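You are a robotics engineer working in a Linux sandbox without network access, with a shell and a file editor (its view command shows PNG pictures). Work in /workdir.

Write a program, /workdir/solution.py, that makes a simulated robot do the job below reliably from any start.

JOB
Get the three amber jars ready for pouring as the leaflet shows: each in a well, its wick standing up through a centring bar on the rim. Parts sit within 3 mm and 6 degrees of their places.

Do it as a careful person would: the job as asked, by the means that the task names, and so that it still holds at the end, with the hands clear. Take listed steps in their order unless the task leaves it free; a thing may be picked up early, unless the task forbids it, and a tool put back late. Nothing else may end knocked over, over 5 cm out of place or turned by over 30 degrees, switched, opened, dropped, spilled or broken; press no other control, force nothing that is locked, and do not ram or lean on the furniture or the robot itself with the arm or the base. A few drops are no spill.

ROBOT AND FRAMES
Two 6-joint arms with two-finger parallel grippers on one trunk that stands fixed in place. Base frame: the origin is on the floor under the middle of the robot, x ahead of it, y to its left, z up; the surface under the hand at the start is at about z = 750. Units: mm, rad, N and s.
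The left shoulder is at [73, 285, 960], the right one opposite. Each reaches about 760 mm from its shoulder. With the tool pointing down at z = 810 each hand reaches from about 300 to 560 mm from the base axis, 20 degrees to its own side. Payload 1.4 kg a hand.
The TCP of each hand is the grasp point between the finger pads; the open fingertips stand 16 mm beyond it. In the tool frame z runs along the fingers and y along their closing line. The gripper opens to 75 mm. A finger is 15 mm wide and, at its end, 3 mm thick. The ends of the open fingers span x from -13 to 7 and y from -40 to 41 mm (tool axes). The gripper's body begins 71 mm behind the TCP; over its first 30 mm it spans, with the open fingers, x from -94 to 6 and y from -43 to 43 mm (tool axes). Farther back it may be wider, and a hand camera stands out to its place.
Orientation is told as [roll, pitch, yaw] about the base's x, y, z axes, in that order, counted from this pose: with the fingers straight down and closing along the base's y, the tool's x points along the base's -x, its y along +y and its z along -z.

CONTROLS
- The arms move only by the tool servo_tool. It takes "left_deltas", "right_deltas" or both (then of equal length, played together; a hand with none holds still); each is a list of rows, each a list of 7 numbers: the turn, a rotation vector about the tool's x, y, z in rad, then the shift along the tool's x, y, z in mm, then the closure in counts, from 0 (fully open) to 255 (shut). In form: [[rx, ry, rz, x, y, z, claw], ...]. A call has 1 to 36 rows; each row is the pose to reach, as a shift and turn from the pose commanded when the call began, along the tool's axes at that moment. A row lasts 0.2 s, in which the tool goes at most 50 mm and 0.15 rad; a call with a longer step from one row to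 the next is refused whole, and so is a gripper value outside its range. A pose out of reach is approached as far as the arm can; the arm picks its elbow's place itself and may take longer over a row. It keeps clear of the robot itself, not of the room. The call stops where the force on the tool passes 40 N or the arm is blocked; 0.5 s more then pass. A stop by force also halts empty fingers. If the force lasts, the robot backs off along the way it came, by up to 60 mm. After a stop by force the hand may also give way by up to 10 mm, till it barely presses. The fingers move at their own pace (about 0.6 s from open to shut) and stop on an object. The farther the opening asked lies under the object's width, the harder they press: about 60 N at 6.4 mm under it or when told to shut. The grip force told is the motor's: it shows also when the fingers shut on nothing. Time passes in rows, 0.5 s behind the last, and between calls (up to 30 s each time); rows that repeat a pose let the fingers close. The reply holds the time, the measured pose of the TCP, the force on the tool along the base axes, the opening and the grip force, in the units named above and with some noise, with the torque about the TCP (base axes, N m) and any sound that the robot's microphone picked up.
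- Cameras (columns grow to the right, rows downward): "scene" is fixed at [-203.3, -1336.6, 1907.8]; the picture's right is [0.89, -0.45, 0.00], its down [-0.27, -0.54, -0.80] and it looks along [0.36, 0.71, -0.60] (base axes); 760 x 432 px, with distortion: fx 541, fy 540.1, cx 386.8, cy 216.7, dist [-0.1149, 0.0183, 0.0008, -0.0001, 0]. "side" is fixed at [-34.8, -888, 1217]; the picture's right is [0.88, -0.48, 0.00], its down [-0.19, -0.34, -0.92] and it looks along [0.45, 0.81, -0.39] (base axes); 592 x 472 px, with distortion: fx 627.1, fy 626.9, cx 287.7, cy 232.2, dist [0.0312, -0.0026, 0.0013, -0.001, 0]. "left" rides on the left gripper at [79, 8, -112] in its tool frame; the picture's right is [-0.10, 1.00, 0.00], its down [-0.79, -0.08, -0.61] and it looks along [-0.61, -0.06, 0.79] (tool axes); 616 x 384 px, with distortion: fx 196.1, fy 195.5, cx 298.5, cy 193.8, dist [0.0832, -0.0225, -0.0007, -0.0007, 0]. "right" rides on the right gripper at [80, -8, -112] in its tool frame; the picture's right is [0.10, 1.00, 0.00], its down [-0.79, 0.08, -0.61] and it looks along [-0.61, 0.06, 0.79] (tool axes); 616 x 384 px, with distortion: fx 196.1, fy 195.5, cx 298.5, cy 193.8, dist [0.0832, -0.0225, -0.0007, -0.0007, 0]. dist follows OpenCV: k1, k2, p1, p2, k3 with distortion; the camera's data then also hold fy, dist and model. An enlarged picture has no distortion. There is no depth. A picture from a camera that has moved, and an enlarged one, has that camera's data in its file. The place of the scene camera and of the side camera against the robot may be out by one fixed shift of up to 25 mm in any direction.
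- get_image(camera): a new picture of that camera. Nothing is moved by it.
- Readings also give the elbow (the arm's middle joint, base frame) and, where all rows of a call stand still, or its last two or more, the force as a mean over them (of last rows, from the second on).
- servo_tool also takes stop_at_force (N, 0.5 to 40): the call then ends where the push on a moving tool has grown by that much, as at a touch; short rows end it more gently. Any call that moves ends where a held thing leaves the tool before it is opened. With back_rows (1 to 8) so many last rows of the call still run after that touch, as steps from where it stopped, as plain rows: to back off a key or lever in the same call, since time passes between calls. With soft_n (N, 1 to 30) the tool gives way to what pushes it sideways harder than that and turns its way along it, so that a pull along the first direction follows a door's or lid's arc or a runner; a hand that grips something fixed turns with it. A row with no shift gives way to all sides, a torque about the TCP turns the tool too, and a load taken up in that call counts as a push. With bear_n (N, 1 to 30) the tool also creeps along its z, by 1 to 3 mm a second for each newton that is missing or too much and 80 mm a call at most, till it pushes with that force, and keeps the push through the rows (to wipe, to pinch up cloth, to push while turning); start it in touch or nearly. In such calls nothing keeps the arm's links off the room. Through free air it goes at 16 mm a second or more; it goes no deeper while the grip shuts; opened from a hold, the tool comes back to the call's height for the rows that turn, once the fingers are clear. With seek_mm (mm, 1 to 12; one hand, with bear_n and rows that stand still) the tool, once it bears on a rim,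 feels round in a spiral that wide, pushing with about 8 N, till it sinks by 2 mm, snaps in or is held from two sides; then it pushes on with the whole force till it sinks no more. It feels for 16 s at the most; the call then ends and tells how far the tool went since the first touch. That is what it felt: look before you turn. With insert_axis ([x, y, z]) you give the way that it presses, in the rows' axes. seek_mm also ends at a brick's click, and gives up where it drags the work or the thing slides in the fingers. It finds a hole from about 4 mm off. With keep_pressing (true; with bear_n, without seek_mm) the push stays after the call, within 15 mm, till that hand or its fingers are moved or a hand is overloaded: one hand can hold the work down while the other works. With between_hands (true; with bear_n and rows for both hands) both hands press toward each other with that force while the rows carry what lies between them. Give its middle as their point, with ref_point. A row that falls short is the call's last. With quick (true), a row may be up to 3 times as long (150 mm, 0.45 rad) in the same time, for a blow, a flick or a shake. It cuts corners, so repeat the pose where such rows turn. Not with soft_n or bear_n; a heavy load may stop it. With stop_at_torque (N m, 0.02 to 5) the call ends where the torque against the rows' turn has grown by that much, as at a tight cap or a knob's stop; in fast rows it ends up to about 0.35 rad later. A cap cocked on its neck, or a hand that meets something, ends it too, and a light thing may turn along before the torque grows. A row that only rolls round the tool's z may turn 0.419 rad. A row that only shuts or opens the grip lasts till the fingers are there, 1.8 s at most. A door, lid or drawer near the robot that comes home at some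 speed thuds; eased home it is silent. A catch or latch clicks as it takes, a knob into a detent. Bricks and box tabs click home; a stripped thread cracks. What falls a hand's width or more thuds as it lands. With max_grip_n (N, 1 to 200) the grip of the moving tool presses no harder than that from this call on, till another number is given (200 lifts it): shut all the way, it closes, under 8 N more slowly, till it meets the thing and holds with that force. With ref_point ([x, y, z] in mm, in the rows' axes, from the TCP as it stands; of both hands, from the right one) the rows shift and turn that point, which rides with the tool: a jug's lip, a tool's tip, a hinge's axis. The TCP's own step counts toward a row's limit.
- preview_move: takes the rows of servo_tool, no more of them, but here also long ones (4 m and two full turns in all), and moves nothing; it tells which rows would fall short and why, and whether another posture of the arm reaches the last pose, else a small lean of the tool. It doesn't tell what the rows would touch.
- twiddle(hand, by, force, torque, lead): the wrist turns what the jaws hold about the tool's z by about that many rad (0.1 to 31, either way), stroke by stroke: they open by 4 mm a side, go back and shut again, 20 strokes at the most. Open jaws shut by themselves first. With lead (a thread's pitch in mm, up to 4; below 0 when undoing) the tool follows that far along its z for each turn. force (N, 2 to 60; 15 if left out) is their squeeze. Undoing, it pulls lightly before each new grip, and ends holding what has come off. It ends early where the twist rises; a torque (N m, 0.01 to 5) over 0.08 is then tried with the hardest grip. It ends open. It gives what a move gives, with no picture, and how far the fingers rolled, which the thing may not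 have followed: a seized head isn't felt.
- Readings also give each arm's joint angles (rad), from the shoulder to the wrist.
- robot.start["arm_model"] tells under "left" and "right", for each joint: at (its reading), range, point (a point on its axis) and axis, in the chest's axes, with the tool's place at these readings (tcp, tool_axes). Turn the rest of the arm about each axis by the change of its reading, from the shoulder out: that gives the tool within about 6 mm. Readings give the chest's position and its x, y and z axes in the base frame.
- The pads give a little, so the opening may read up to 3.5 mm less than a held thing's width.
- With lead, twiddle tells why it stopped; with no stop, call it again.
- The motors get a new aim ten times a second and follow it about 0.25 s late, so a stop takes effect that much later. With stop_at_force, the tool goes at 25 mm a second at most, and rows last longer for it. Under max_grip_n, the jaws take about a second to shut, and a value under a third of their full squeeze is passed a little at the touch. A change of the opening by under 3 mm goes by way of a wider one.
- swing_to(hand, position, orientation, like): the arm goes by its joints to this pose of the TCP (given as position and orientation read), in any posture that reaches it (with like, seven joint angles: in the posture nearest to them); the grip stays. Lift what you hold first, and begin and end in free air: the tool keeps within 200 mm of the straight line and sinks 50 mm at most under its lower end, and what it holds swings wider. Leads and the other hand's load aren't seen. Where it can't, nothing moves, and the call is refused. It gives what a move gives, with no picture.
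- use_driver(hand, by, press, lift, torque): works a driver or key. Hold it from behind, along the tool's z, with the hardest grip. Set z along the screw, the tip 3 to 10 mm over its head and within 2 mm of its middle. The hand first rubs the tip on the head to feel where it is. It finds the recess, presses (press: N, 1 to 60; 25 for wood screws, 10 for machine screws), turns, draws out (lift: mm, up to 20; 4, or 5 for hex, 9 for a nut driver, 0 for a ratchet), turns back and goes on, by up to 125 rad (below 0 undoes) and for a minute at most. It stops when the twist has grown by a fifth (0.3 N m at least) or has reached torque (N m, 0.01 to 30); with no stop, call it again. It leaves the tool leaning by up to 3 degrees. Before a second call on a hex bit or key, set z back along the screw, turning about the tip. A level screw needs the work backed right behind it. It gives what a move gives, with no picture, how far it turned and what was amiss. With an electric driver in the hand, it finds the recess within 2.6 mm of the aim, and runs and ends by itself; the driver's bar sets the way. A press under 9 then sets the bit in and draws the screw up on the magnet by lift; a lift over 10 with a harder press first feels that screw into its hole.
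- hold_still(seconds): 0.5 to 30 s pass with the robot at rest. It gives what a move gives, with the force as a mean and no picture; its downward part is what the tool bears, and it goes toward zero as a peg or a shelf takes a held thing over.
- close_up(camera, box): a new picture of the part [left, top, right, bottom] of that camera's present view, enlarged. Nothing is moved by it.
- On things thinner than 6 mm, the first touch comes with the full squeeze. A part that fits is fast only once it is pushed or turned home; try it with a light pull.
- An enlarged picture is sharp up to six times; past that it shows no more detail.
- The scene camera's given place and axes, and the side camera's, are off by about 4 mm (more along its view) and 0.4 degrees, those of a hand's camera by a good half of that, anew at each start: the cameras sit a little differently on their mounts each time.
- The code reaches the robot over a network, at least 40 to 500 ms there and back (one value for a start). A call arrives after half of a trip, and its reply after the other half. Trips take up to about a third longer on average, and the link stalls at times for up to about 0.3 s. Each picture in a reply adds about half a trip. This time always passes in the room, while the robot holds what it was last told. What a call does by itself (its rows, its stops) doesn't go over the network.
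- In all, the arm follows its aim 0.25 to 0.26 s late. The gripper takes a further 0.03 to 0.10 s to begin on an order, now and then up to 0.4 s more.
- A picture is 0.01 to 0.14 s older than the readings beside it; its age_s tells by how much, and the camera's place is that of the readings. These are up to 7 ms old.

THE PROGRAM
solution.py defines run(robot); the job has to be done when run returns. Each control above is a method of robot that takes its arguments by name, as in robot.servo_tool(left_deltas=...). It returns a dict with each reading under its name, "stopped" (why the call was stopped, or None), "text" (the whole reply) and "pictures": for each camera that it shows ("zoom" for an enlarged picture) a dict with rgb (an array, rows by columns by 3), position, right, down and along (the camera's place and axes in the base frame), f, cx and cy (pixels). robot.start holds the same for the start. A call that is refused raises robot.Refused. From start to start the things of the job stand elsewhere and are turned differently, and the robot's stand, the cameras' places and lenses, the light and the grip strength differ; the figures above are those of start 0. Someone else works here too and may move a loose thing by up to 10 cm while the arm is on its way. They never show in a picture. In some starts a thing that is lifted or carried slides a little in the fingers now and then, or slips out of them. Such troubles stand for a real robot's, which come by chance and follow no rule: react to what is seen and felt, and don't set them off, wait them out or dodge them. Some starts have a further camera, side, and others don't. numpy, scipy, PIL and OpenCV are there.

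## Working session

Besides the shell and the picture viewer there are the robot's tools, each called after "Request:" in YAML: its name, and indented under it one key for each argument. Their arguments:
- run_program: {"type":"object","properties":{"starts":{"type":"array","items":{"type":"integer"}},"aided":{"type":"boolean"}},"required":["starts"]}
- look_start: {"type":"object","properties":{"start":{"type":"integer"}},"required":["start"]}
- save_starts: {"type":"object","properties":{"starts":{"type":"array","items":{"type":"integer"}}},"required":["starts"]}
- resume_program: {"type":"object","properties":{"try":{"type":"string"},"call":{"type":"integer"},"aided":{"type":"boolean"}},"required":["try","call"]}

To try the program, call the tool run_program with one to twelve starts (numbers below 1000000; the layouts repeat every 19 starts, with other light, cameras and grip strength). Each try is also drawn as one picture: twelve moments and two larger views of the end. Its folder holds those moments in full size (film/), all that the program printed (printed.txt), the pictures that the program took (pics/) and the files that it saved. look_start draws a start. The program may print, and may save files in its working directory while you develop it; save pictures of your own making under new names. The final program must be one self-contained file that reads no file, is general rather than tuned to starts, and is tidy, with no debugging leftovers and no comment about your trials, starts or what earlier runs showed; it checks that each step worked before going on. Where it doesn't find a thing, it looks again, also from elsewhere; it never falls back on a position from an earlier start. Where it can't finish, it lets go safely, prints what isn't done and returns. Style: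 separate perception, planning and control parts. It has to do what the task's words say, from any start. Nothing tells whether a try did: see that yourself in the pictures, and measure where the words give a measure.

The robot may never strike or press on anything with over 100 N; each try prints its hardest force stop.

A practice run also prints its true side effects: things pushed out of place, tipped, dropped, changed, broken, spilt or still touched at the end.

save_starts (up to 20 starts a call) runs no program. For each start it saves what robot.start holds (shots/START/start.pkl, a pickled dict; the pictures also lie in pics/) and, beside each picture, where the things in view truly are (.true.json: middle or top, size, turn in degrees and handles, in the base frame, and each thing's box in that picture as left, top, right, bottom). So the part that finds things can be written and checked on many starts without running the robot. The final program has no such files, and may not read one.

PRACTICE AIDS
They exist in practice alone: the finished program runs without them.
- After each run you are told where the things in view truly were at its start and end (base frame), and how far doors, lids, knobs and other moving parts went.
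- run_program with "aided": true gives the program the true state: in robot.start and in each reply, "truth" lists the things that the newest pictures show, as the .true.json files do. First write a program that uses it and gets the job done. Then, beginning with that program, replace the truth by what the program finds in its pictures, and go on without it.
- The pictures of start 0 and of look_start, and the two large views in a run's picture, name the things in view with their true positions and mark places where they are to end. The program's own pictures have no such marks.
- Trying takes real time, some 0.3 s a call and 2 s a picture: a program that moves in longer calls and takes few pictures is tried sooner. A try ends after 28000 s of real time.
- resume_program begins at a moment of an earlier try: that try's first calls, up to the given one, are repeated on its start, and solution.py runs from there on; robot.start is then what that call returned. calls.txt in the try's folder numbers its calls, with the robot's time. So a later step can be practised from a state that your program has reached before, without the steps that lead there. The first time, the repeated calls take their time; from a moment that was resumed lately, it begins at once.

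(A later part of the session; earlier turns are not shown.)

Request:
run_program:
  starts: [2,5,8,12,14,17]
  aided: true

```text
start 2: the program ran to its end; ended at 709 s after 335 calls; force stops 0; side effects: none; picture: runs/016_start2/film.png
truly, at the start (base frame, mm): amber votive jar middle [504.0, 225.0, 779.0], turned -95.0 degrees; waxed votive wick middle [359.0, -318.0, 797.0], turned -78.0 degrees; teal centring bar middle [279.0, -31.0, 756.0], turned -5.0 degrees; amber votive jar middle [535.0, -20.0, 779.0], turned 52.0 degrees; waxed votive wick middle [417.0, -305.0, 797.0], turned -78.0 degrees; teal centring bar middle [431.0, -458.0, 756.0], turned -46.0 degrees; amber votive jar middle [350.0, 166.0, 779.0], turned -6.0 degrees; waxed votive wick middle [476.0, -293.0, 797.0], turned -78.0 degrees; teal centring bar middle [283.0, -345.0, 756.0], turned -96.0 degrees; cooling plate middle [415.0, -100.0, 762.0], turned -90.0 degrees; wick stand middle [417.0, -305.0, 755.0], turned -78.0 degrees; leaflet middle [711.0, -124.0, 883.0], turned -90.0 degrees
truly, at the end (base frame, mm): amber votive jar middle [416.0, -101.0, 791.0], turned -141.0 degrees; waxed votive wick middle [415.0, -102.0, 810.0], turned 48.0 degrees; teal centring bar middle [415.0, -101.0, 820.0], turned 0.0 degrees; amber votive jar middle [416.0, -188.0, 791.0], turned 42.0 degrees; waxed votive wick middle [416.0, -189.0, 810.0], turned -55.0 degrees; teal centring bar middle [416.0, -12.0, 820.0], turned 0.0 degrees; amber votive jar middle [415.0, -11.0, 791.0], turned -26.0 degrees; waxed votive wick middle [415.0, -13.0, 810.0], turned -35.0 degrees; teal centring bar middle [415.0, -189.0, 820.0], turned 0.0 degrees; wick stand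 middle [417.0, -305.0, 755.0], turned -78.0 degrees; cooling plate middle [415.0, -100.0, 762.0], turned -90.0 degrees; green plastic wax scraper middle [150.0, -730.0, 753.0], turned -85.0 degrees; blue dried flower middle [288.0, -754.0, 756.0], turned -161.0 degrees; blue dried flower middle [260.0, -755.0, 756.0], turned -150.0 degrees; blue dried flower middle [232.0, -755.0, 756.0], turned -132.0 degrees; yellow dried flower middle [402.0, -744.0, 756.0], turned -103.0 degrees

start 5: the program ran to its end; ended at 733 s after 321 calls; force stops 0; side effects: none; picture: runs/016_start5/film.png
truly, at the start (base frame, mm): amber votive jar middle [595.0, 8.0, 779.0], turned -88.0 degrees; waxed votive wick middle [398.0, -243.0, 797.0], turned -90.0 degrees; teal centring bar middle [445.0, -428.0, 756.0], turned 39.0 degrees; amber votive jar middle [571.0, 203.0, 779.0], turned 14.0 degrees; waxed votive wick middle [458.0, -243.0, 797.0], turned -90.0 degrees; teal centring bar middle [525.0, -347.0, 756.0], turned 104.0 degrees; amber votive jar middle [371.0, 174.0, 779.0], turned -99.0 degrees; waxed votive wick middle [518.0, -244.0, 797.0], turned -90.0 degrees; teal centring bar middle [361.0, -126.0, 756.0], turned -66.0 degrees; cooling plate middle [465.0, -50.0, 762.0], turned -90.0 degrees; wick stand middle [458.0, -243.0, 755.0], turned -90.0 degrees
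truly, at the end (base frame, mm): amber votive jar middle [466.0, -138.0, 791.0], turned -119.0 degrees; waxed votive wick middle [465.0, -139.0, 810.0], turned -88.0 degrees; teal centring bar middle [463.0, 38.0, 820.0], turned 0.0 degrees; amber votive jar middle [464.0, -50.0, 791.0], turned -42.0 degrees; waxed votive wick middle [464.0, -51.0, 810.0], turned -79.0 degrees; teal centring bar middle [466.0, -138.0, 820.0], turned -180.0 degrees; amber votive jar middle [464.0, 38.0, 791.0], turned -110.0 degrees; waxed votive wick middle [464.0, 38.0, 810.0], turned -69.0 degrees; teal centring bar middle [464.0, -51.0, 820.0], turned 0.0 degrees; wick stand middle [459.0, -242.0, 755.0], turned -90.0 degrees; green plastic wax scraper middle [200.0, -680.0, 753.0], turned -85.0 degrees; blue dried flower middle [282.0, -705.0, 756.0], turned -132.0 degrees; blue dried flower middle [310.0, -705.0, 756.0], turned -150.0 degrees; blue dried flower middle [338.0, -704.0, 756.0], turned -161.0 degrees; blue dried flower middle [297.0, -720.0, 761.0], turned -172.0 degrees; blue dried flower middle [326.0, -720.0, 761.0], turned -163.0 degrees

start 8: the program ran to its end; ended at 669 s after 317 calls; force stops 0; side effects: none; picture: runs/016_start8/film.png
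truly, at the start (base frame, mm): amber votive jar middle [294.0, 407.0, 779.0], turned 103.0 degrees; waxed votive wick middle [578.0, 58.0, 797.0], turned -33.0 degrees; teal centring bar middle [677.0, -54.0, 756.0], turned -12.0 degrees; amber votive jar middle [359.0, 502.0, 779.0], turned 172.0 degrees; waxed votive wick middle [610.0, 109.0, 797.0], turned -33.0 degrees; teal centring bar middle [546.0, 322.0, 756.0], turned 36.0 degrees; amber votive jar middle [537.0, 413.0, 779.0], turned -127.0 degrees; waxed votive wick middle [642.0, 160.0, 797.0], turned -33.0 degrees; teal centring bar middle [371.0, 127.0, 756.0], turned -8.0 degrees; cooling plate middle [470.0, 258.0, 762.0], turned -45.0 degrees; pink jar candle middle [527.0, -576.0, 784.0], turned -135.0 degrees; cream jar candle middle [583.0, -498.0, 784.0], turned -135.0 degrees; yellow sponge middle [665.0, -438.0, 763.0]; empty candle jar middle [647.0, -576.0, 784.0], turned -135.0 degrees
truly, at the end (base frame, mm): amber votive jar middle [408.0, 320.0, 791.0], turned 65.0 degrees; waxed votive wick middle [407.0, 320.0, 810.0], turned -12.0 degrees; teal centring bar middle [533.0, 197.0, 820.0], turned 45.0 degrees; amber votive jar middle [470.0, 258.0, 791.0], turned 127.0 degrees; waxed votive wick middle [470.0, 257.0, 810.0], turned -21.0 degrees; teal centring bar middle [407.0, 320.0, 820.0], turned 45.0 degrees; amber votive jar middle [533.0, 196.0, 791.0], turned -152.0 degrees; waxed votive wick middle [534.0, 197.0, 810.0], turned -35.0 degrees; teal centring bar middle [470.0, 257.0, 820.0], turned 45.0 degrees; cooling plate middle [470.0, 258.0, 762.0], turned -45.0 degrees; pink jar candle middle [527.0, -576.0, 784.0], turned -135.0 degrees; cream jar candle middle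 [583.0, -498.0, 784.0], turned -135.0 degrees; wick stand middle [613.0, 106.0, 755.0], turned -32.0 degrees; yellow sponge middle [665.0, -438.0, 763.0]

start 12: the program ran to its end; ended at 1066 s after 417 calls; force stops 0; side effects: none; picture: runs/016_start12/film.png
truly, at the start (base frame, mm): amber votive jar middle [453.0, 120.0, 779.0], turned 122.0 degrees; waxed votive wick middle [429.0, -208.0, 797.0], turned -110.0 degrees; teal centring bar middle [515.0, -439.0, 756.0], turned 39.0 degrees; amber votive jar middle [675.0, 117.0, 779.0], turned -135.0 degrees; waxed votive wick middle [485.0, -228.0, 797.0], turned -110.0 degrees; teal centring bar middle [665.0, -266.0, 756.0], turned 120.0 degrees; amber votive jar middle [433.0, 217.0, 779.0], turned -168.0 degrees; waxed votive wick middle [542.0, -248.0, 797.0], turned -110.0 degrees; teal centring bar middle [561.0, -324.0, 756.0], turned 138.0 degrees; wick stand middle [485.0, -228.0, 755.0], turned -110.0 degrees; cooling plate middle [565.0, 0.0, 762.0], turned -90.0 degrees; green plastic wax scraper middle [300.0, -630.0, 753.0], turned -85.0 degrees; yellow sponge middle [210.0, -630.0, 763.0]; blue dried flower middle [382.0, -655.0, 756.0], turned -132.0 degrees
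truly, at the end (base frame, mm): amber votive jar middle [564.0, 1.0, 791.0], turned 34.0 degrees; waxed votive wick middle [564.0, 87.0, 810.0], turned -84.0 degrees; teal centring bar middle [563.0, 87.0, 820.0], turned 0.0 degrees; amber votive jar middle [564.0, -88.0, 791.0], turned -168.0 degrees; waxed votive wick middle [564.0, -88.0, 810.0], turned -96.0 degrees; teal centring bar middle [564.0, 0.0, 820.0], turned 180.0 degrees; amber votive jar middle [564.0, 87.0, 791.0], turned -178.0 degrees; waxed votive wick middle [563.0, -1.0, 810.0], turned -86.0 degrees; teal centring bar middle [564.0, -88.0, 820.0], turned -180.0 degrees; green plastic wax scraper middle [300.0, -630.0, 753.0], turned -85.0 degrees; yellow sponge middle [210.0, -630.0, 763.0]; wick stand middle [490.0, -236.0, 755.0], turned -107.0 degrees; cream jar candle middle [110.0, -615.0, 784.0], turned 180.0 degrees; blue dried flower middle [382.0, -655.0, 756.0], turned -132.0 degrees; blue dried flower middle [410.0, -655.0, 756.0], turned -150.0 degrees; blue dried flower middle [397.0, -670.0, 761.0], turned -172.0 degrees

start 14: the program ran to its end; ended at 1357 s after 578 calls; force stops 0; side effects: none; picture: runs/016_start14/film.png
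truly, at the start (base frame, mm): amber votive jar middle [324.0, 145.0, 779.0], turned -129.0 degrees; waxed votive wick middle [430.0, -250.0, 797.0], turned -86.0 degrees; teal centring bar middle [429.0, -382.0, 756.0], turned -95.0 degrees; amber votive jar middle [567.0, 48.0, 779.0], turned -111.0 degrees; waxed votive wick middle [490.0, -246.0, 797.0], turned -86.0 degrees; teal centring bar middle [586.0, -472.0, 756.0], turned 42.0 degrees; amber votive jar middle [576.0, -165.0, 779.0], turned -142.0 degrees; waxed votive wick middle [550.0, -242.0, 797.0], turned -86.0 degrees; teal centring bar middle [505.0, -332.0, 756.0], turned 175.0 degrees; cooling plate middle [465.0, -50.0, 762.0], turned -90.0 degrees; wick stand middle [490.0, -246.0, 755.0], turned -86.0 degrees
truly, at the end (base frame, mm): amber votive jar middle [464.0, 38.0, 791.0], turned -130.0 degrees; waxed votive wick middle [465.0, -139.0, 810.0], turned -88.0 degrees; teal centring bar middle [466.0, -139.0, 820.0], turned 0.0 degrees; amber votive jar middle [466.0, -50.0, 791.0], turned -134.0 degrees; waxed votive wick middle [466.0, -52.0, 810.0], turned -61.0 degrees; teal centring bar middle [586.0, -472.0, 756.0], turned 42.0 degrees; amber votive jar middle [465.0, -138.0, 791.0], turned -141.0 degrees; waxed votive wick middle [493.0, -7.0, 815.0], turned -57.0 degrees; teal centring bar middle [465.0, -51.0, 820.0], turned 180.0 degrees; wick stand middle [492.0, -246.0, 755.0], turned -86.0 degrees; green plastic wax scraper middle [200.0, -680.0, 753.0], turned -85.0 degrees; blue dried flower middle [282.0, -705.0, 756.0], turned -132.0 degrees; blue dried flower middle [310.0, -705.0, 756.0], turned -150.0 degrees; blue dried flower middle [338.0, -704.0, 756.0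], turned -161.0 degrees; blue dried flower middle [297.0, -720.0, 761.0], turned -172.0 degrees; blue dried flower middle [326.0, -720.0, 761.0], turned -163.0 degrees
truly, parts that move: blue flower box lid turns from 0 (shut) to 115 (open) degrees: -0 at the start, -0 to -0 on the way, -0 at the end
Not done: 1 of the wicks not in place.
Not done: 1 of the centring bars not in place.

start 17: the program ran to its end; ended at 1339 s after 519 calls; force stops 0; side effects: none; picture: runs/016_start17/film.png
truly, at the start (base frame, mm): amber votive jar middle [539.0, 135.0, 779.0], turned 79.0 degrees; waxed votive wick middle [480.0, -226.0, 797.0], turned -97.0 degrees; teal centring bar middle [593.0, -369.0, 756.0], turned -62.0 degrees; amber votive jar middle [580.0, -103.0, 779.0], turned -135.0 degrees; waxed votive wick middle [539.0, -234.0, 797.0], turned -97.0 degrees; teal centring bar middle [355.0, -297.0, 756.0], turned -96.0 degrees; amber votive jar middle [591.0, 244.0, 779.0], turned -86.0 degrees; waxed votive wick middle [599.0, -241.0, 797.0], turned -97.0 degrees; teal centring bar middle [505.0, -442.0, 756.0], turned 41.0 degrees; green plastic wax scraper middle [200.0, -680.0, 753.0], turned -85.0 degrees; yellow sponge middle [110.0, -680.0, 763.0]; cooling plate middle [465.0, -50.0, 762.0], turned -90.0 degrees; blue dried flower middle [282.0, -705.0, 756.0], turned -132.0 degrees; blue dried flower middle [310.0, -705.0, 756.0], turned -150.0 degrees; blue dried flower middle [297.0, -720.0, 761.0], turned -172.0 degrees; blue dried flower middle [338.0, -704.0, 756.0], turned -161.0 degrees
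truly, at the end (base frame, mm): amber votive jar middle [465.0, 38.0, 791.0], turned 69.0 degrees; waxed votive wick middle [527.0, -219.0, 763.0], turned -81.0 degrees; teal centring bar middle [465.0, -51.0, 820.0], turned 0.0 degrees; amber votive jar middle [465.0, -51.0, 791.0], turned 170.0 degrees; waxed votive wick middle [463.0, -139.0, 810.0], turned -89.0 degrees; teal centring bar middle [355.0, -297.0, 756.0], turned -96.0 degrees; amber votive jar middle [465.0, -138.0, 791.0], turned -140.0 degrees; waxed votive wick middle [465.0, -52.0, 810.0], turned -77.0 degrees; teal centring bar middle [464.0, -138.0, 820.0], turned -1.0 degrees; wick stand middle [539.0, -234.0, 755.0], turned -97.0 degrees; green plastic wax scraper middle [200.0, -680.0, 753.0], turned -85.0 degrees; blue dried flower middle [282.0, -705.0, 756.0], turned -132.0 degrees; blue dried flower middle [310.0, -705.0, 756.0], turned -150.0 degrees; blue dried flower middle [338.0, -704.0, 756.0], turned -161.0 degrees; blue dried flower middle [297.0, -720.0, 761.0], turned -172.0 degrees; blue dried flower middle [326.0, -720.0, 761.0], turned -163.0 degrees
truly, parts that move: blue flower box lid turns from 0 (shut) to 115 (open) degrees: -0 at the start, -0 to -0 on the way, -0 at the end; yellow flower box lid turns from 0 (shut) to 115 (open) degrees: -0 at the start, -0 to -0 on the way, -0 at the end
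Not done: 1 of the wicks not in place.
Not done: 1 of the centring bars not in place.
```

```bash
cd /workdir; cat > ev.sh <<'EOF'
#!/bin/bash
# events of tries: ev.sh 016
for d in /workdir/runs/$1*; do echo "== $(basename $d)"; grep -E "DROPPED|EXAMINE|TROUBLE|PUT |CRASH|REFUSED|PICK.*(TIP|tilt [1-9][0-9]|cost ([3-9]|[0-9][0-9]))" $d/log.txt | grep -v "test drop\|PUT DOWN" | sed -E 's/ z\[[^]]*\] yaw.*//; s/\.0\b//g; s/ q \[.*\]//; s/DROPPED (\w+) est\([^)]*\)/DROPPED \1/; s/ +/ /g' | cut -c1-${W:-130}; done
EOF
chmod +x ev.sh; ./ev.sh 016
```

```text
== 016_start12
 57 132 DROPPED jar1 true[454, 119, 780] tilt 2
 59 137 EXAMINE jar1 right (462.9,118.3,760) 4
 69 154 EXAMINED loose tilt 0 est(455,120.2,779) true[454, 119, 779] tilt 0
 80 185 TROUBLE the right arm stopped: stopped in row 10 (right hand): the held thing left the tool; the commanded pose is now the
 82 190 EXAMINE jar1 right (493.5,96.3,760) 4
 93 210 EXAMINED loose tilt 90 est(407.8,28.5,776.1) true[406, 29, 776] tilt 90
123 308 PICK jar1 right (398.8,56,776.1) tilt 90 cost 3.6 lean 50 open 75 
186 457 DROPPED wick2 true[556, -233, 802] tilt 9
188 463 EXAMINE wick2 right (562.5,-220.9,760) 4
198 479 EXAMINED loose tilt 0 est(557.5,-237.8,801.4) true[554, -239, 801] tilt 0
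345 870 PUT bar1 (402,21,750)
347 876 DROPPED bar1 true[528, -328, 756] tilt 0
349 881 EXAMINE bar1 right (530.1,-303.7,760) 4
359 897 EXAMINED loose tilt 0 est(531.9,-326.3,756) true[528, -328, 756] tilt 0
370 919 PUT bar1 (402,60,750)
== 016_start14
 82 185 DROPPED jar2 true[555, 17, 779] tilt 0
 84 190 EXAMINE jar2 left (540.7,4.7,760) 4
 94 204 EXAMINED loose tilt 0 est(555.4,15.7,779) true[555, 17, 779] tilt 0
182 406 DROPPED wick2 true[493, -7, 815] tilt 0
184 411 EXAMINE wick2 right (484.1,9.5,760) 4
197 436 EXAMINED lost tilt 0 est(483.8,9.2,791.5) true[493, -7, 815] tilt 0
214 476 EXAMINE wick2 left (669.5,-103.4,760) 4
226 510 EXAMINED lost tilt 0 est(483.8,9.2,791.5) true[493, -7, 815] tilt 0
226 510 EXAMINE wick2 left (668.2,29.3,760) 4
238 539 EXAMINED lost tilt 0 est(483.8,9.2,791.5) true[493, -7, 815] tilt 0
238 539 EXAMINE wick2 left (676.5,-104.4,760) 4
250 567 EXAMINED lost tilt 0 est(483.8,9.2,791.5) true[493, -7, 815] tilt 0
252 581 EXAMINE wick2 right (690.1,-114.5,760) 4
261 600 EXAMINED loose tilt 149 est(669.2,-170,790.1) true[466, -139, 810] tilt 0
261 600 PICK wick2 right (690.3,-169,825.8) tilt 149 cost 12 lean 105 open 30 
267 616 TROUBLE something holds the right hand back
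268 620 PICK wick2 right (690.9,-169.3,825.3) tilt 149 cost 18.7 lean 105 open 16 TIP
274 631 TROUBLE something holds the right hand back
275 635 PICK wick2 right (704,-166.7,826) tilt 161 cost 16.8 lean 120 open 16 TIP
280 646 TROUBLE something holds the right hand back
281 650 PICK wick2 right (712.6,-161.5,828.6) tilt 169 cost 18.9 lean 105 open 16 TIP
288 664 TROUBLE something holds the right hand back
289 667 PICK wick2 right (716.4,-159.6,831.1) tilt 174 cost 20.8 lean 120 open 16 TIP
292 672 TROUBLE the wick is not seen where it should be
293 676 EXAMINE wick2 right (716.4,-159.6,760) 4
306 700 EXAMINED lost tilt 174 est(717.8,-163.3,790.3) true[466, -139, 810] tilt 0
322 738 EXAMINE wick2 right (714.1,-89.1,760) 4
334 770 EXAMINED lost tilt 174 est(717.8,-163.5,790.1) true[466, -139, 810] tilt 0
334 770 EXAMINE wick2 right (723.3,-93.7,760) 4
346 798 EXAMINED lost tilt 174 est(717.7,-163.4,790.1) true[466, -139, 810] tilt 0
346 798 EXAMINE wick2 right (700.5,37.5,760) 4
358 824 EXAMINED lost tilt 174 est(717.7,-163.4,790.1) true[466, -139, 810] tilt 0
358 824 EXAMINE wick2 right (686.3,35.8,760) 4
370 849 EXAMINED lost tilt 174 est(717.7,-163.5,790.1) true[466, -139, 810] tilt 0
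420 967 EXAMINE wick2 right (716.5,-159.2,760) 4
433 993 EXAMINED lost tilt 174 est(717.7,-163.2,789.8) true[465, -139, 810] tilt 0
449 1031 EXAMINE wick2 right (714.7,-90,760) 4
461 1064 EXAMINED lost tilt 174 est(717.6,-163.2,789.7) true[465, -139, 810] tilt 0
461 1064 EXAMINE wick2 right (731.9,-102.7,760) 4
473 1090 EXAMINED lost tilt 174 est(717.6,-163.2,789.7) true[465, -139, 810] tilt 0
475 1104 EXAMINE wick2 left (690.5,38.5,760) 4
487 1130 EXAMINED lost tilt 174 est(717.6,-163.2,789.7) true[465, -139, 810] tilt 0
488 1142 EXAMINE wick2 right (706.3,-80.3,760) 4
500 1170 EXAMINED lost tilt 174 est(717.6,-163.2,789.7) true[465, -139, 810] tilt 0
500 1170 EXAMINE wick2 right (716.5,-159.3,760) 4
512 1199 EXAMINED lost tilt 174 est(717.6,-163.2,789.7) true[465, -139, 810] tilt 0
528 1237 EXAMINE wick2 right (714.2,-90.3,760) 4
540 1267 EXAMINED lost tilt 174 est(717.6,-163.3,789.6) true[465, -139, 810] tilt 0
540 1267 EXAMINE wick2 right (723.6,-92.7,760) 4
552 1292 EXAMINED lost tilt 174 est(717.6,-163.3,789.6) true[465, -139, 810] tilt 0
552 1292 EXAMINE wick2 right (694.4,37.6,760) 4
564 1319 EXAMINED lost tilt 174 est(717.6,-163.3,789.6) true[465, -139, 810] tilt 0
564 1319 EXAMINE wick2 right (800.1,-240.4,760) 3
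573 1337 EXAMINED lost tilt 174 est(717.6,-163.3,789.6) true[465, -139, 810] tilt 0
== 016_start17
 53 129 TROUBLE the right arm stopped: stopped in row 12 (right hand): the held thing left the tool; the commanded pose is now the
 55 134 EXAMINE jar0 right (481.1,-133.4,760) 4
 65 151 EXAMINED loose tilt 90 est(583.3,-114.8,775.9) true[581, -115, 776] tilt 90
 79 200 DROPPED jar2 true[465, 38, 791] tilt 0
 81 206 EXAMINE jar2 left (522.6,33.1,760) 4
 91 222 EXAMINED loose tilt 0 est(585.5,57.3,779) true[584, 58, 779] tilt 0
120 322 PICK jar0 right (554.1,-115.4,776.1) tilt 91 cost 16 lean 120 open 64 TIP
131 345 PUT jar0 (348.5,-43.1,776)
139 376 PICK jar0 left (342.1,-39.1,775.9) tilt 90 cost 9.7 lean 65 open 64 TIP
177 470 DROPPED wick0 true[539, -233, 797] tilt 0
179 476 EXAMINE wick0 right (480,-228.7,760) 4
192 505 EXAMINED lost tilt 1 est(480.8,-228.6,791.5) true[527, -219, 763] tilt 94
209 548 EXAMINE wick0 right (703.2,-33.9,760) 4
221 582 EXAMINED lost tilt 1 est(480.8,-228.6,791.5) true[527, -219, 763] tilt 94
221 582 EXAMINE wick0 right (699.5,-31.7,760) 4
233 611 EXAMINED lost tilt 1 est(480.8,-228.6,791.5) true[527, -219, 763] tilt 94
233 611 EXAMINE wick0 right (711.3,-33.9,760) 4
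245 642 EXAMINED lost tilt 1 est(480.8,-228.5,791.5) true[527, -219, 763] tilt 94
245 642 EXAMINE wick0 right (692.9,-27.5,760) 4
257 670 EXAMINED lost tilt 1 est(480.8,-228.5,791.5) true[527, -219, 763] tilt 94
324 831 DROPPED bar0 true[503, -418, 756] tilt 0
326 836 EXAMINE bar0 right (512.2,-394.9,760) 4
336 853 EXAMINED loose tilt 5 est(507.4,-420.7,755.7) true[503, -418, 756] tilt 0
387 991 EXAMINE wick0 right (480,-228.8,760) 4
400 1020 EXAMINED lost tilt 1 est(480.8,-228.6,791.5) true[527, -219, 763] tilt 94
416 1061 EXAMINE wick0 left (703.5,-33,760) 3
425 1087 EXAMINED lost tilt 1 est(480.8,-228.6,791.5) true[527, -219, 763] tilt 94
426 1101 EXAMINE wick0 right (712.8,-31.1,760) 4
437 1130 TROUBLE something holds the right hand back
438 1133 EXAMINE wick0 right (480,-228.8,760) 4
450 1160 EXAMINED lost tilt 1 est(480.8,-228.6,791.5) true[527, -219, 763] tilt 94
466 1201 EXAMINE wick0 left (710.9,-28.6,760) 4
478 1233 EXAMINED lost tilt 1 est(480.8,-228.6,791.5) true[527, -219, 763] tilt 94
478 1233 EXAMINE wick0 left (715.2,-29.5,760) 4
490 1260 EXAMINED lost tilt 1 est(480.8,-228.6,791.5) true[527, -219, 763] tilt 94
490 1260 EXAMINE wick0 left (705.2,-31.3,760) 4
502 1287 EXAMINED lost tilt 1 est(480.8,-228.6,791.5) true[527, -219, 763] tilt 94
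502 1287 EXAMINE wick0 left (701.2,-27.1,760) 4
514 1316 EXAMINED lost tilt 1 est(480.8,-228.6,791.5) true[527, -219, 763] tilt 94
== 016_start2
 32 65 DROPPED jar1 true[486, 19, 779] tilt 0
 34 69 EXAMINE jar1 left (479.7,-6,760) 4
 44 83 EXAMINED loose tilt 0 est(486.7,20.5,779) true[486, 19, 779] tilt 0
171 348 DROPPED wick0 true[417, -188, 810] tilt 0
173 353 EXAMINE wick0 right (411.4,-211.5,760) 4
183 369 EXAMINED loose tilt 96 est(407.1,-287.6,755.7) true[405, -289, 761] tilt 88
224 466 DROPPED bar1 true[416, -192, 820] tilt 0
226 471 EXAMINE bar1 right (416.9,-189.4,760) 4
236 485 EXAMINED loose tilt 0 est(417.1,-191.3,819.7) true[416, -192, 820] tilt 0
236 485 PICK wick0 right (405.4,-246.8,759.6) tilt 86 cost 8.2 lean 45 open 16 TIP
317 666 EXAMINE wick1 right (412.8,-199.1,760) 4
326 680 EXAMINED loose tilt 0 est(417,-187.9,810.6) true[416, -189, 810] tilt 0
== 016_start5
 58 125 DROPPED jar2 true[481, -24, 803] tilt 0
 60 130 EXAMINE jar2 left (475.4,-47.5,760) 4
 70 146 EXAMINED loose tilt 0 est(481.3,-25.5,803) true[481, -24, 803] tilt 0
175 384 DROPPED wick2 true[529, -188, 791] tilt 0
177 390 EXAMINE wick2 right (528.6,-182.1,760) 4
187 405 EXAMINED loose tilt 0 est(529.4,-189.2,791.5) true[529, -188, 791] tilt 0
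231 509 DROPPED bar2 true[409, -92, 769] tilt 22
233 514 EXAMINE bar2 left (423.6,-48.6,760) 4
243 530 EXAMINED loose tilt 22 est(409,-93.4,768.8) true[409, -92, 769] tilt 22
244 545 PICK bar2 right (411.2,-93.2,763.2) tilt 22 cost 1 lean 15 open 44 
== 016_start8
 32 59 DROPPED jar1 true[395, 462, 779] tilt 1
 34 64 EXAMINE jar1 left (402.3,459.3,760) 4
 44 78 EXAMINED loose tilt 0 est(394.7,462.3,779) true[395, 462, 779] tilt 0
171 346 DROPPED wick2 true[630, 162, 801] tilt 0
173 351 EXAMINE wick2 left (625.5,166.8,760) 4
183 366 EXAMINED loose tilt 0 est(631.4,162.5,800.9) true[630, 162, 801] tilt 0
258 531 PICK bar2 right (680.1,-52.8,750.1) tilt 0 cost 6.6 lean 50 open 51 
270 556 PUT bar2 (480,99,750)
272 563 DROPPED bar2 true[527, 65, 756] tilt 0
274 568 EXAMINE bar2 right (498.1,90.6,760) 4
285 586 EXAMINED loose tilt 0 est(528.9,67.2,755.9) true[527, 65, 756] tilt 0
```

```bash
cd /workdir && ls && wc -l src/*.py
```

```text
build.py
ctx.sh
dev
ed.py
ev.sh
lay.py
mont.py
pics
runs
shots
solution.py
src
start0
  143 src/a_geometry.py
  266 src/b_shapes.py
  185 src/c_vision.py
  156 src/d_finder.py
  136 src/e_belief.py
  282 src/f_world.py
  249 src/g_planner.py
  164 src/h_arm.py
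  196 src/i_handler.py
  222 src/j_job.py
 1999 total
```

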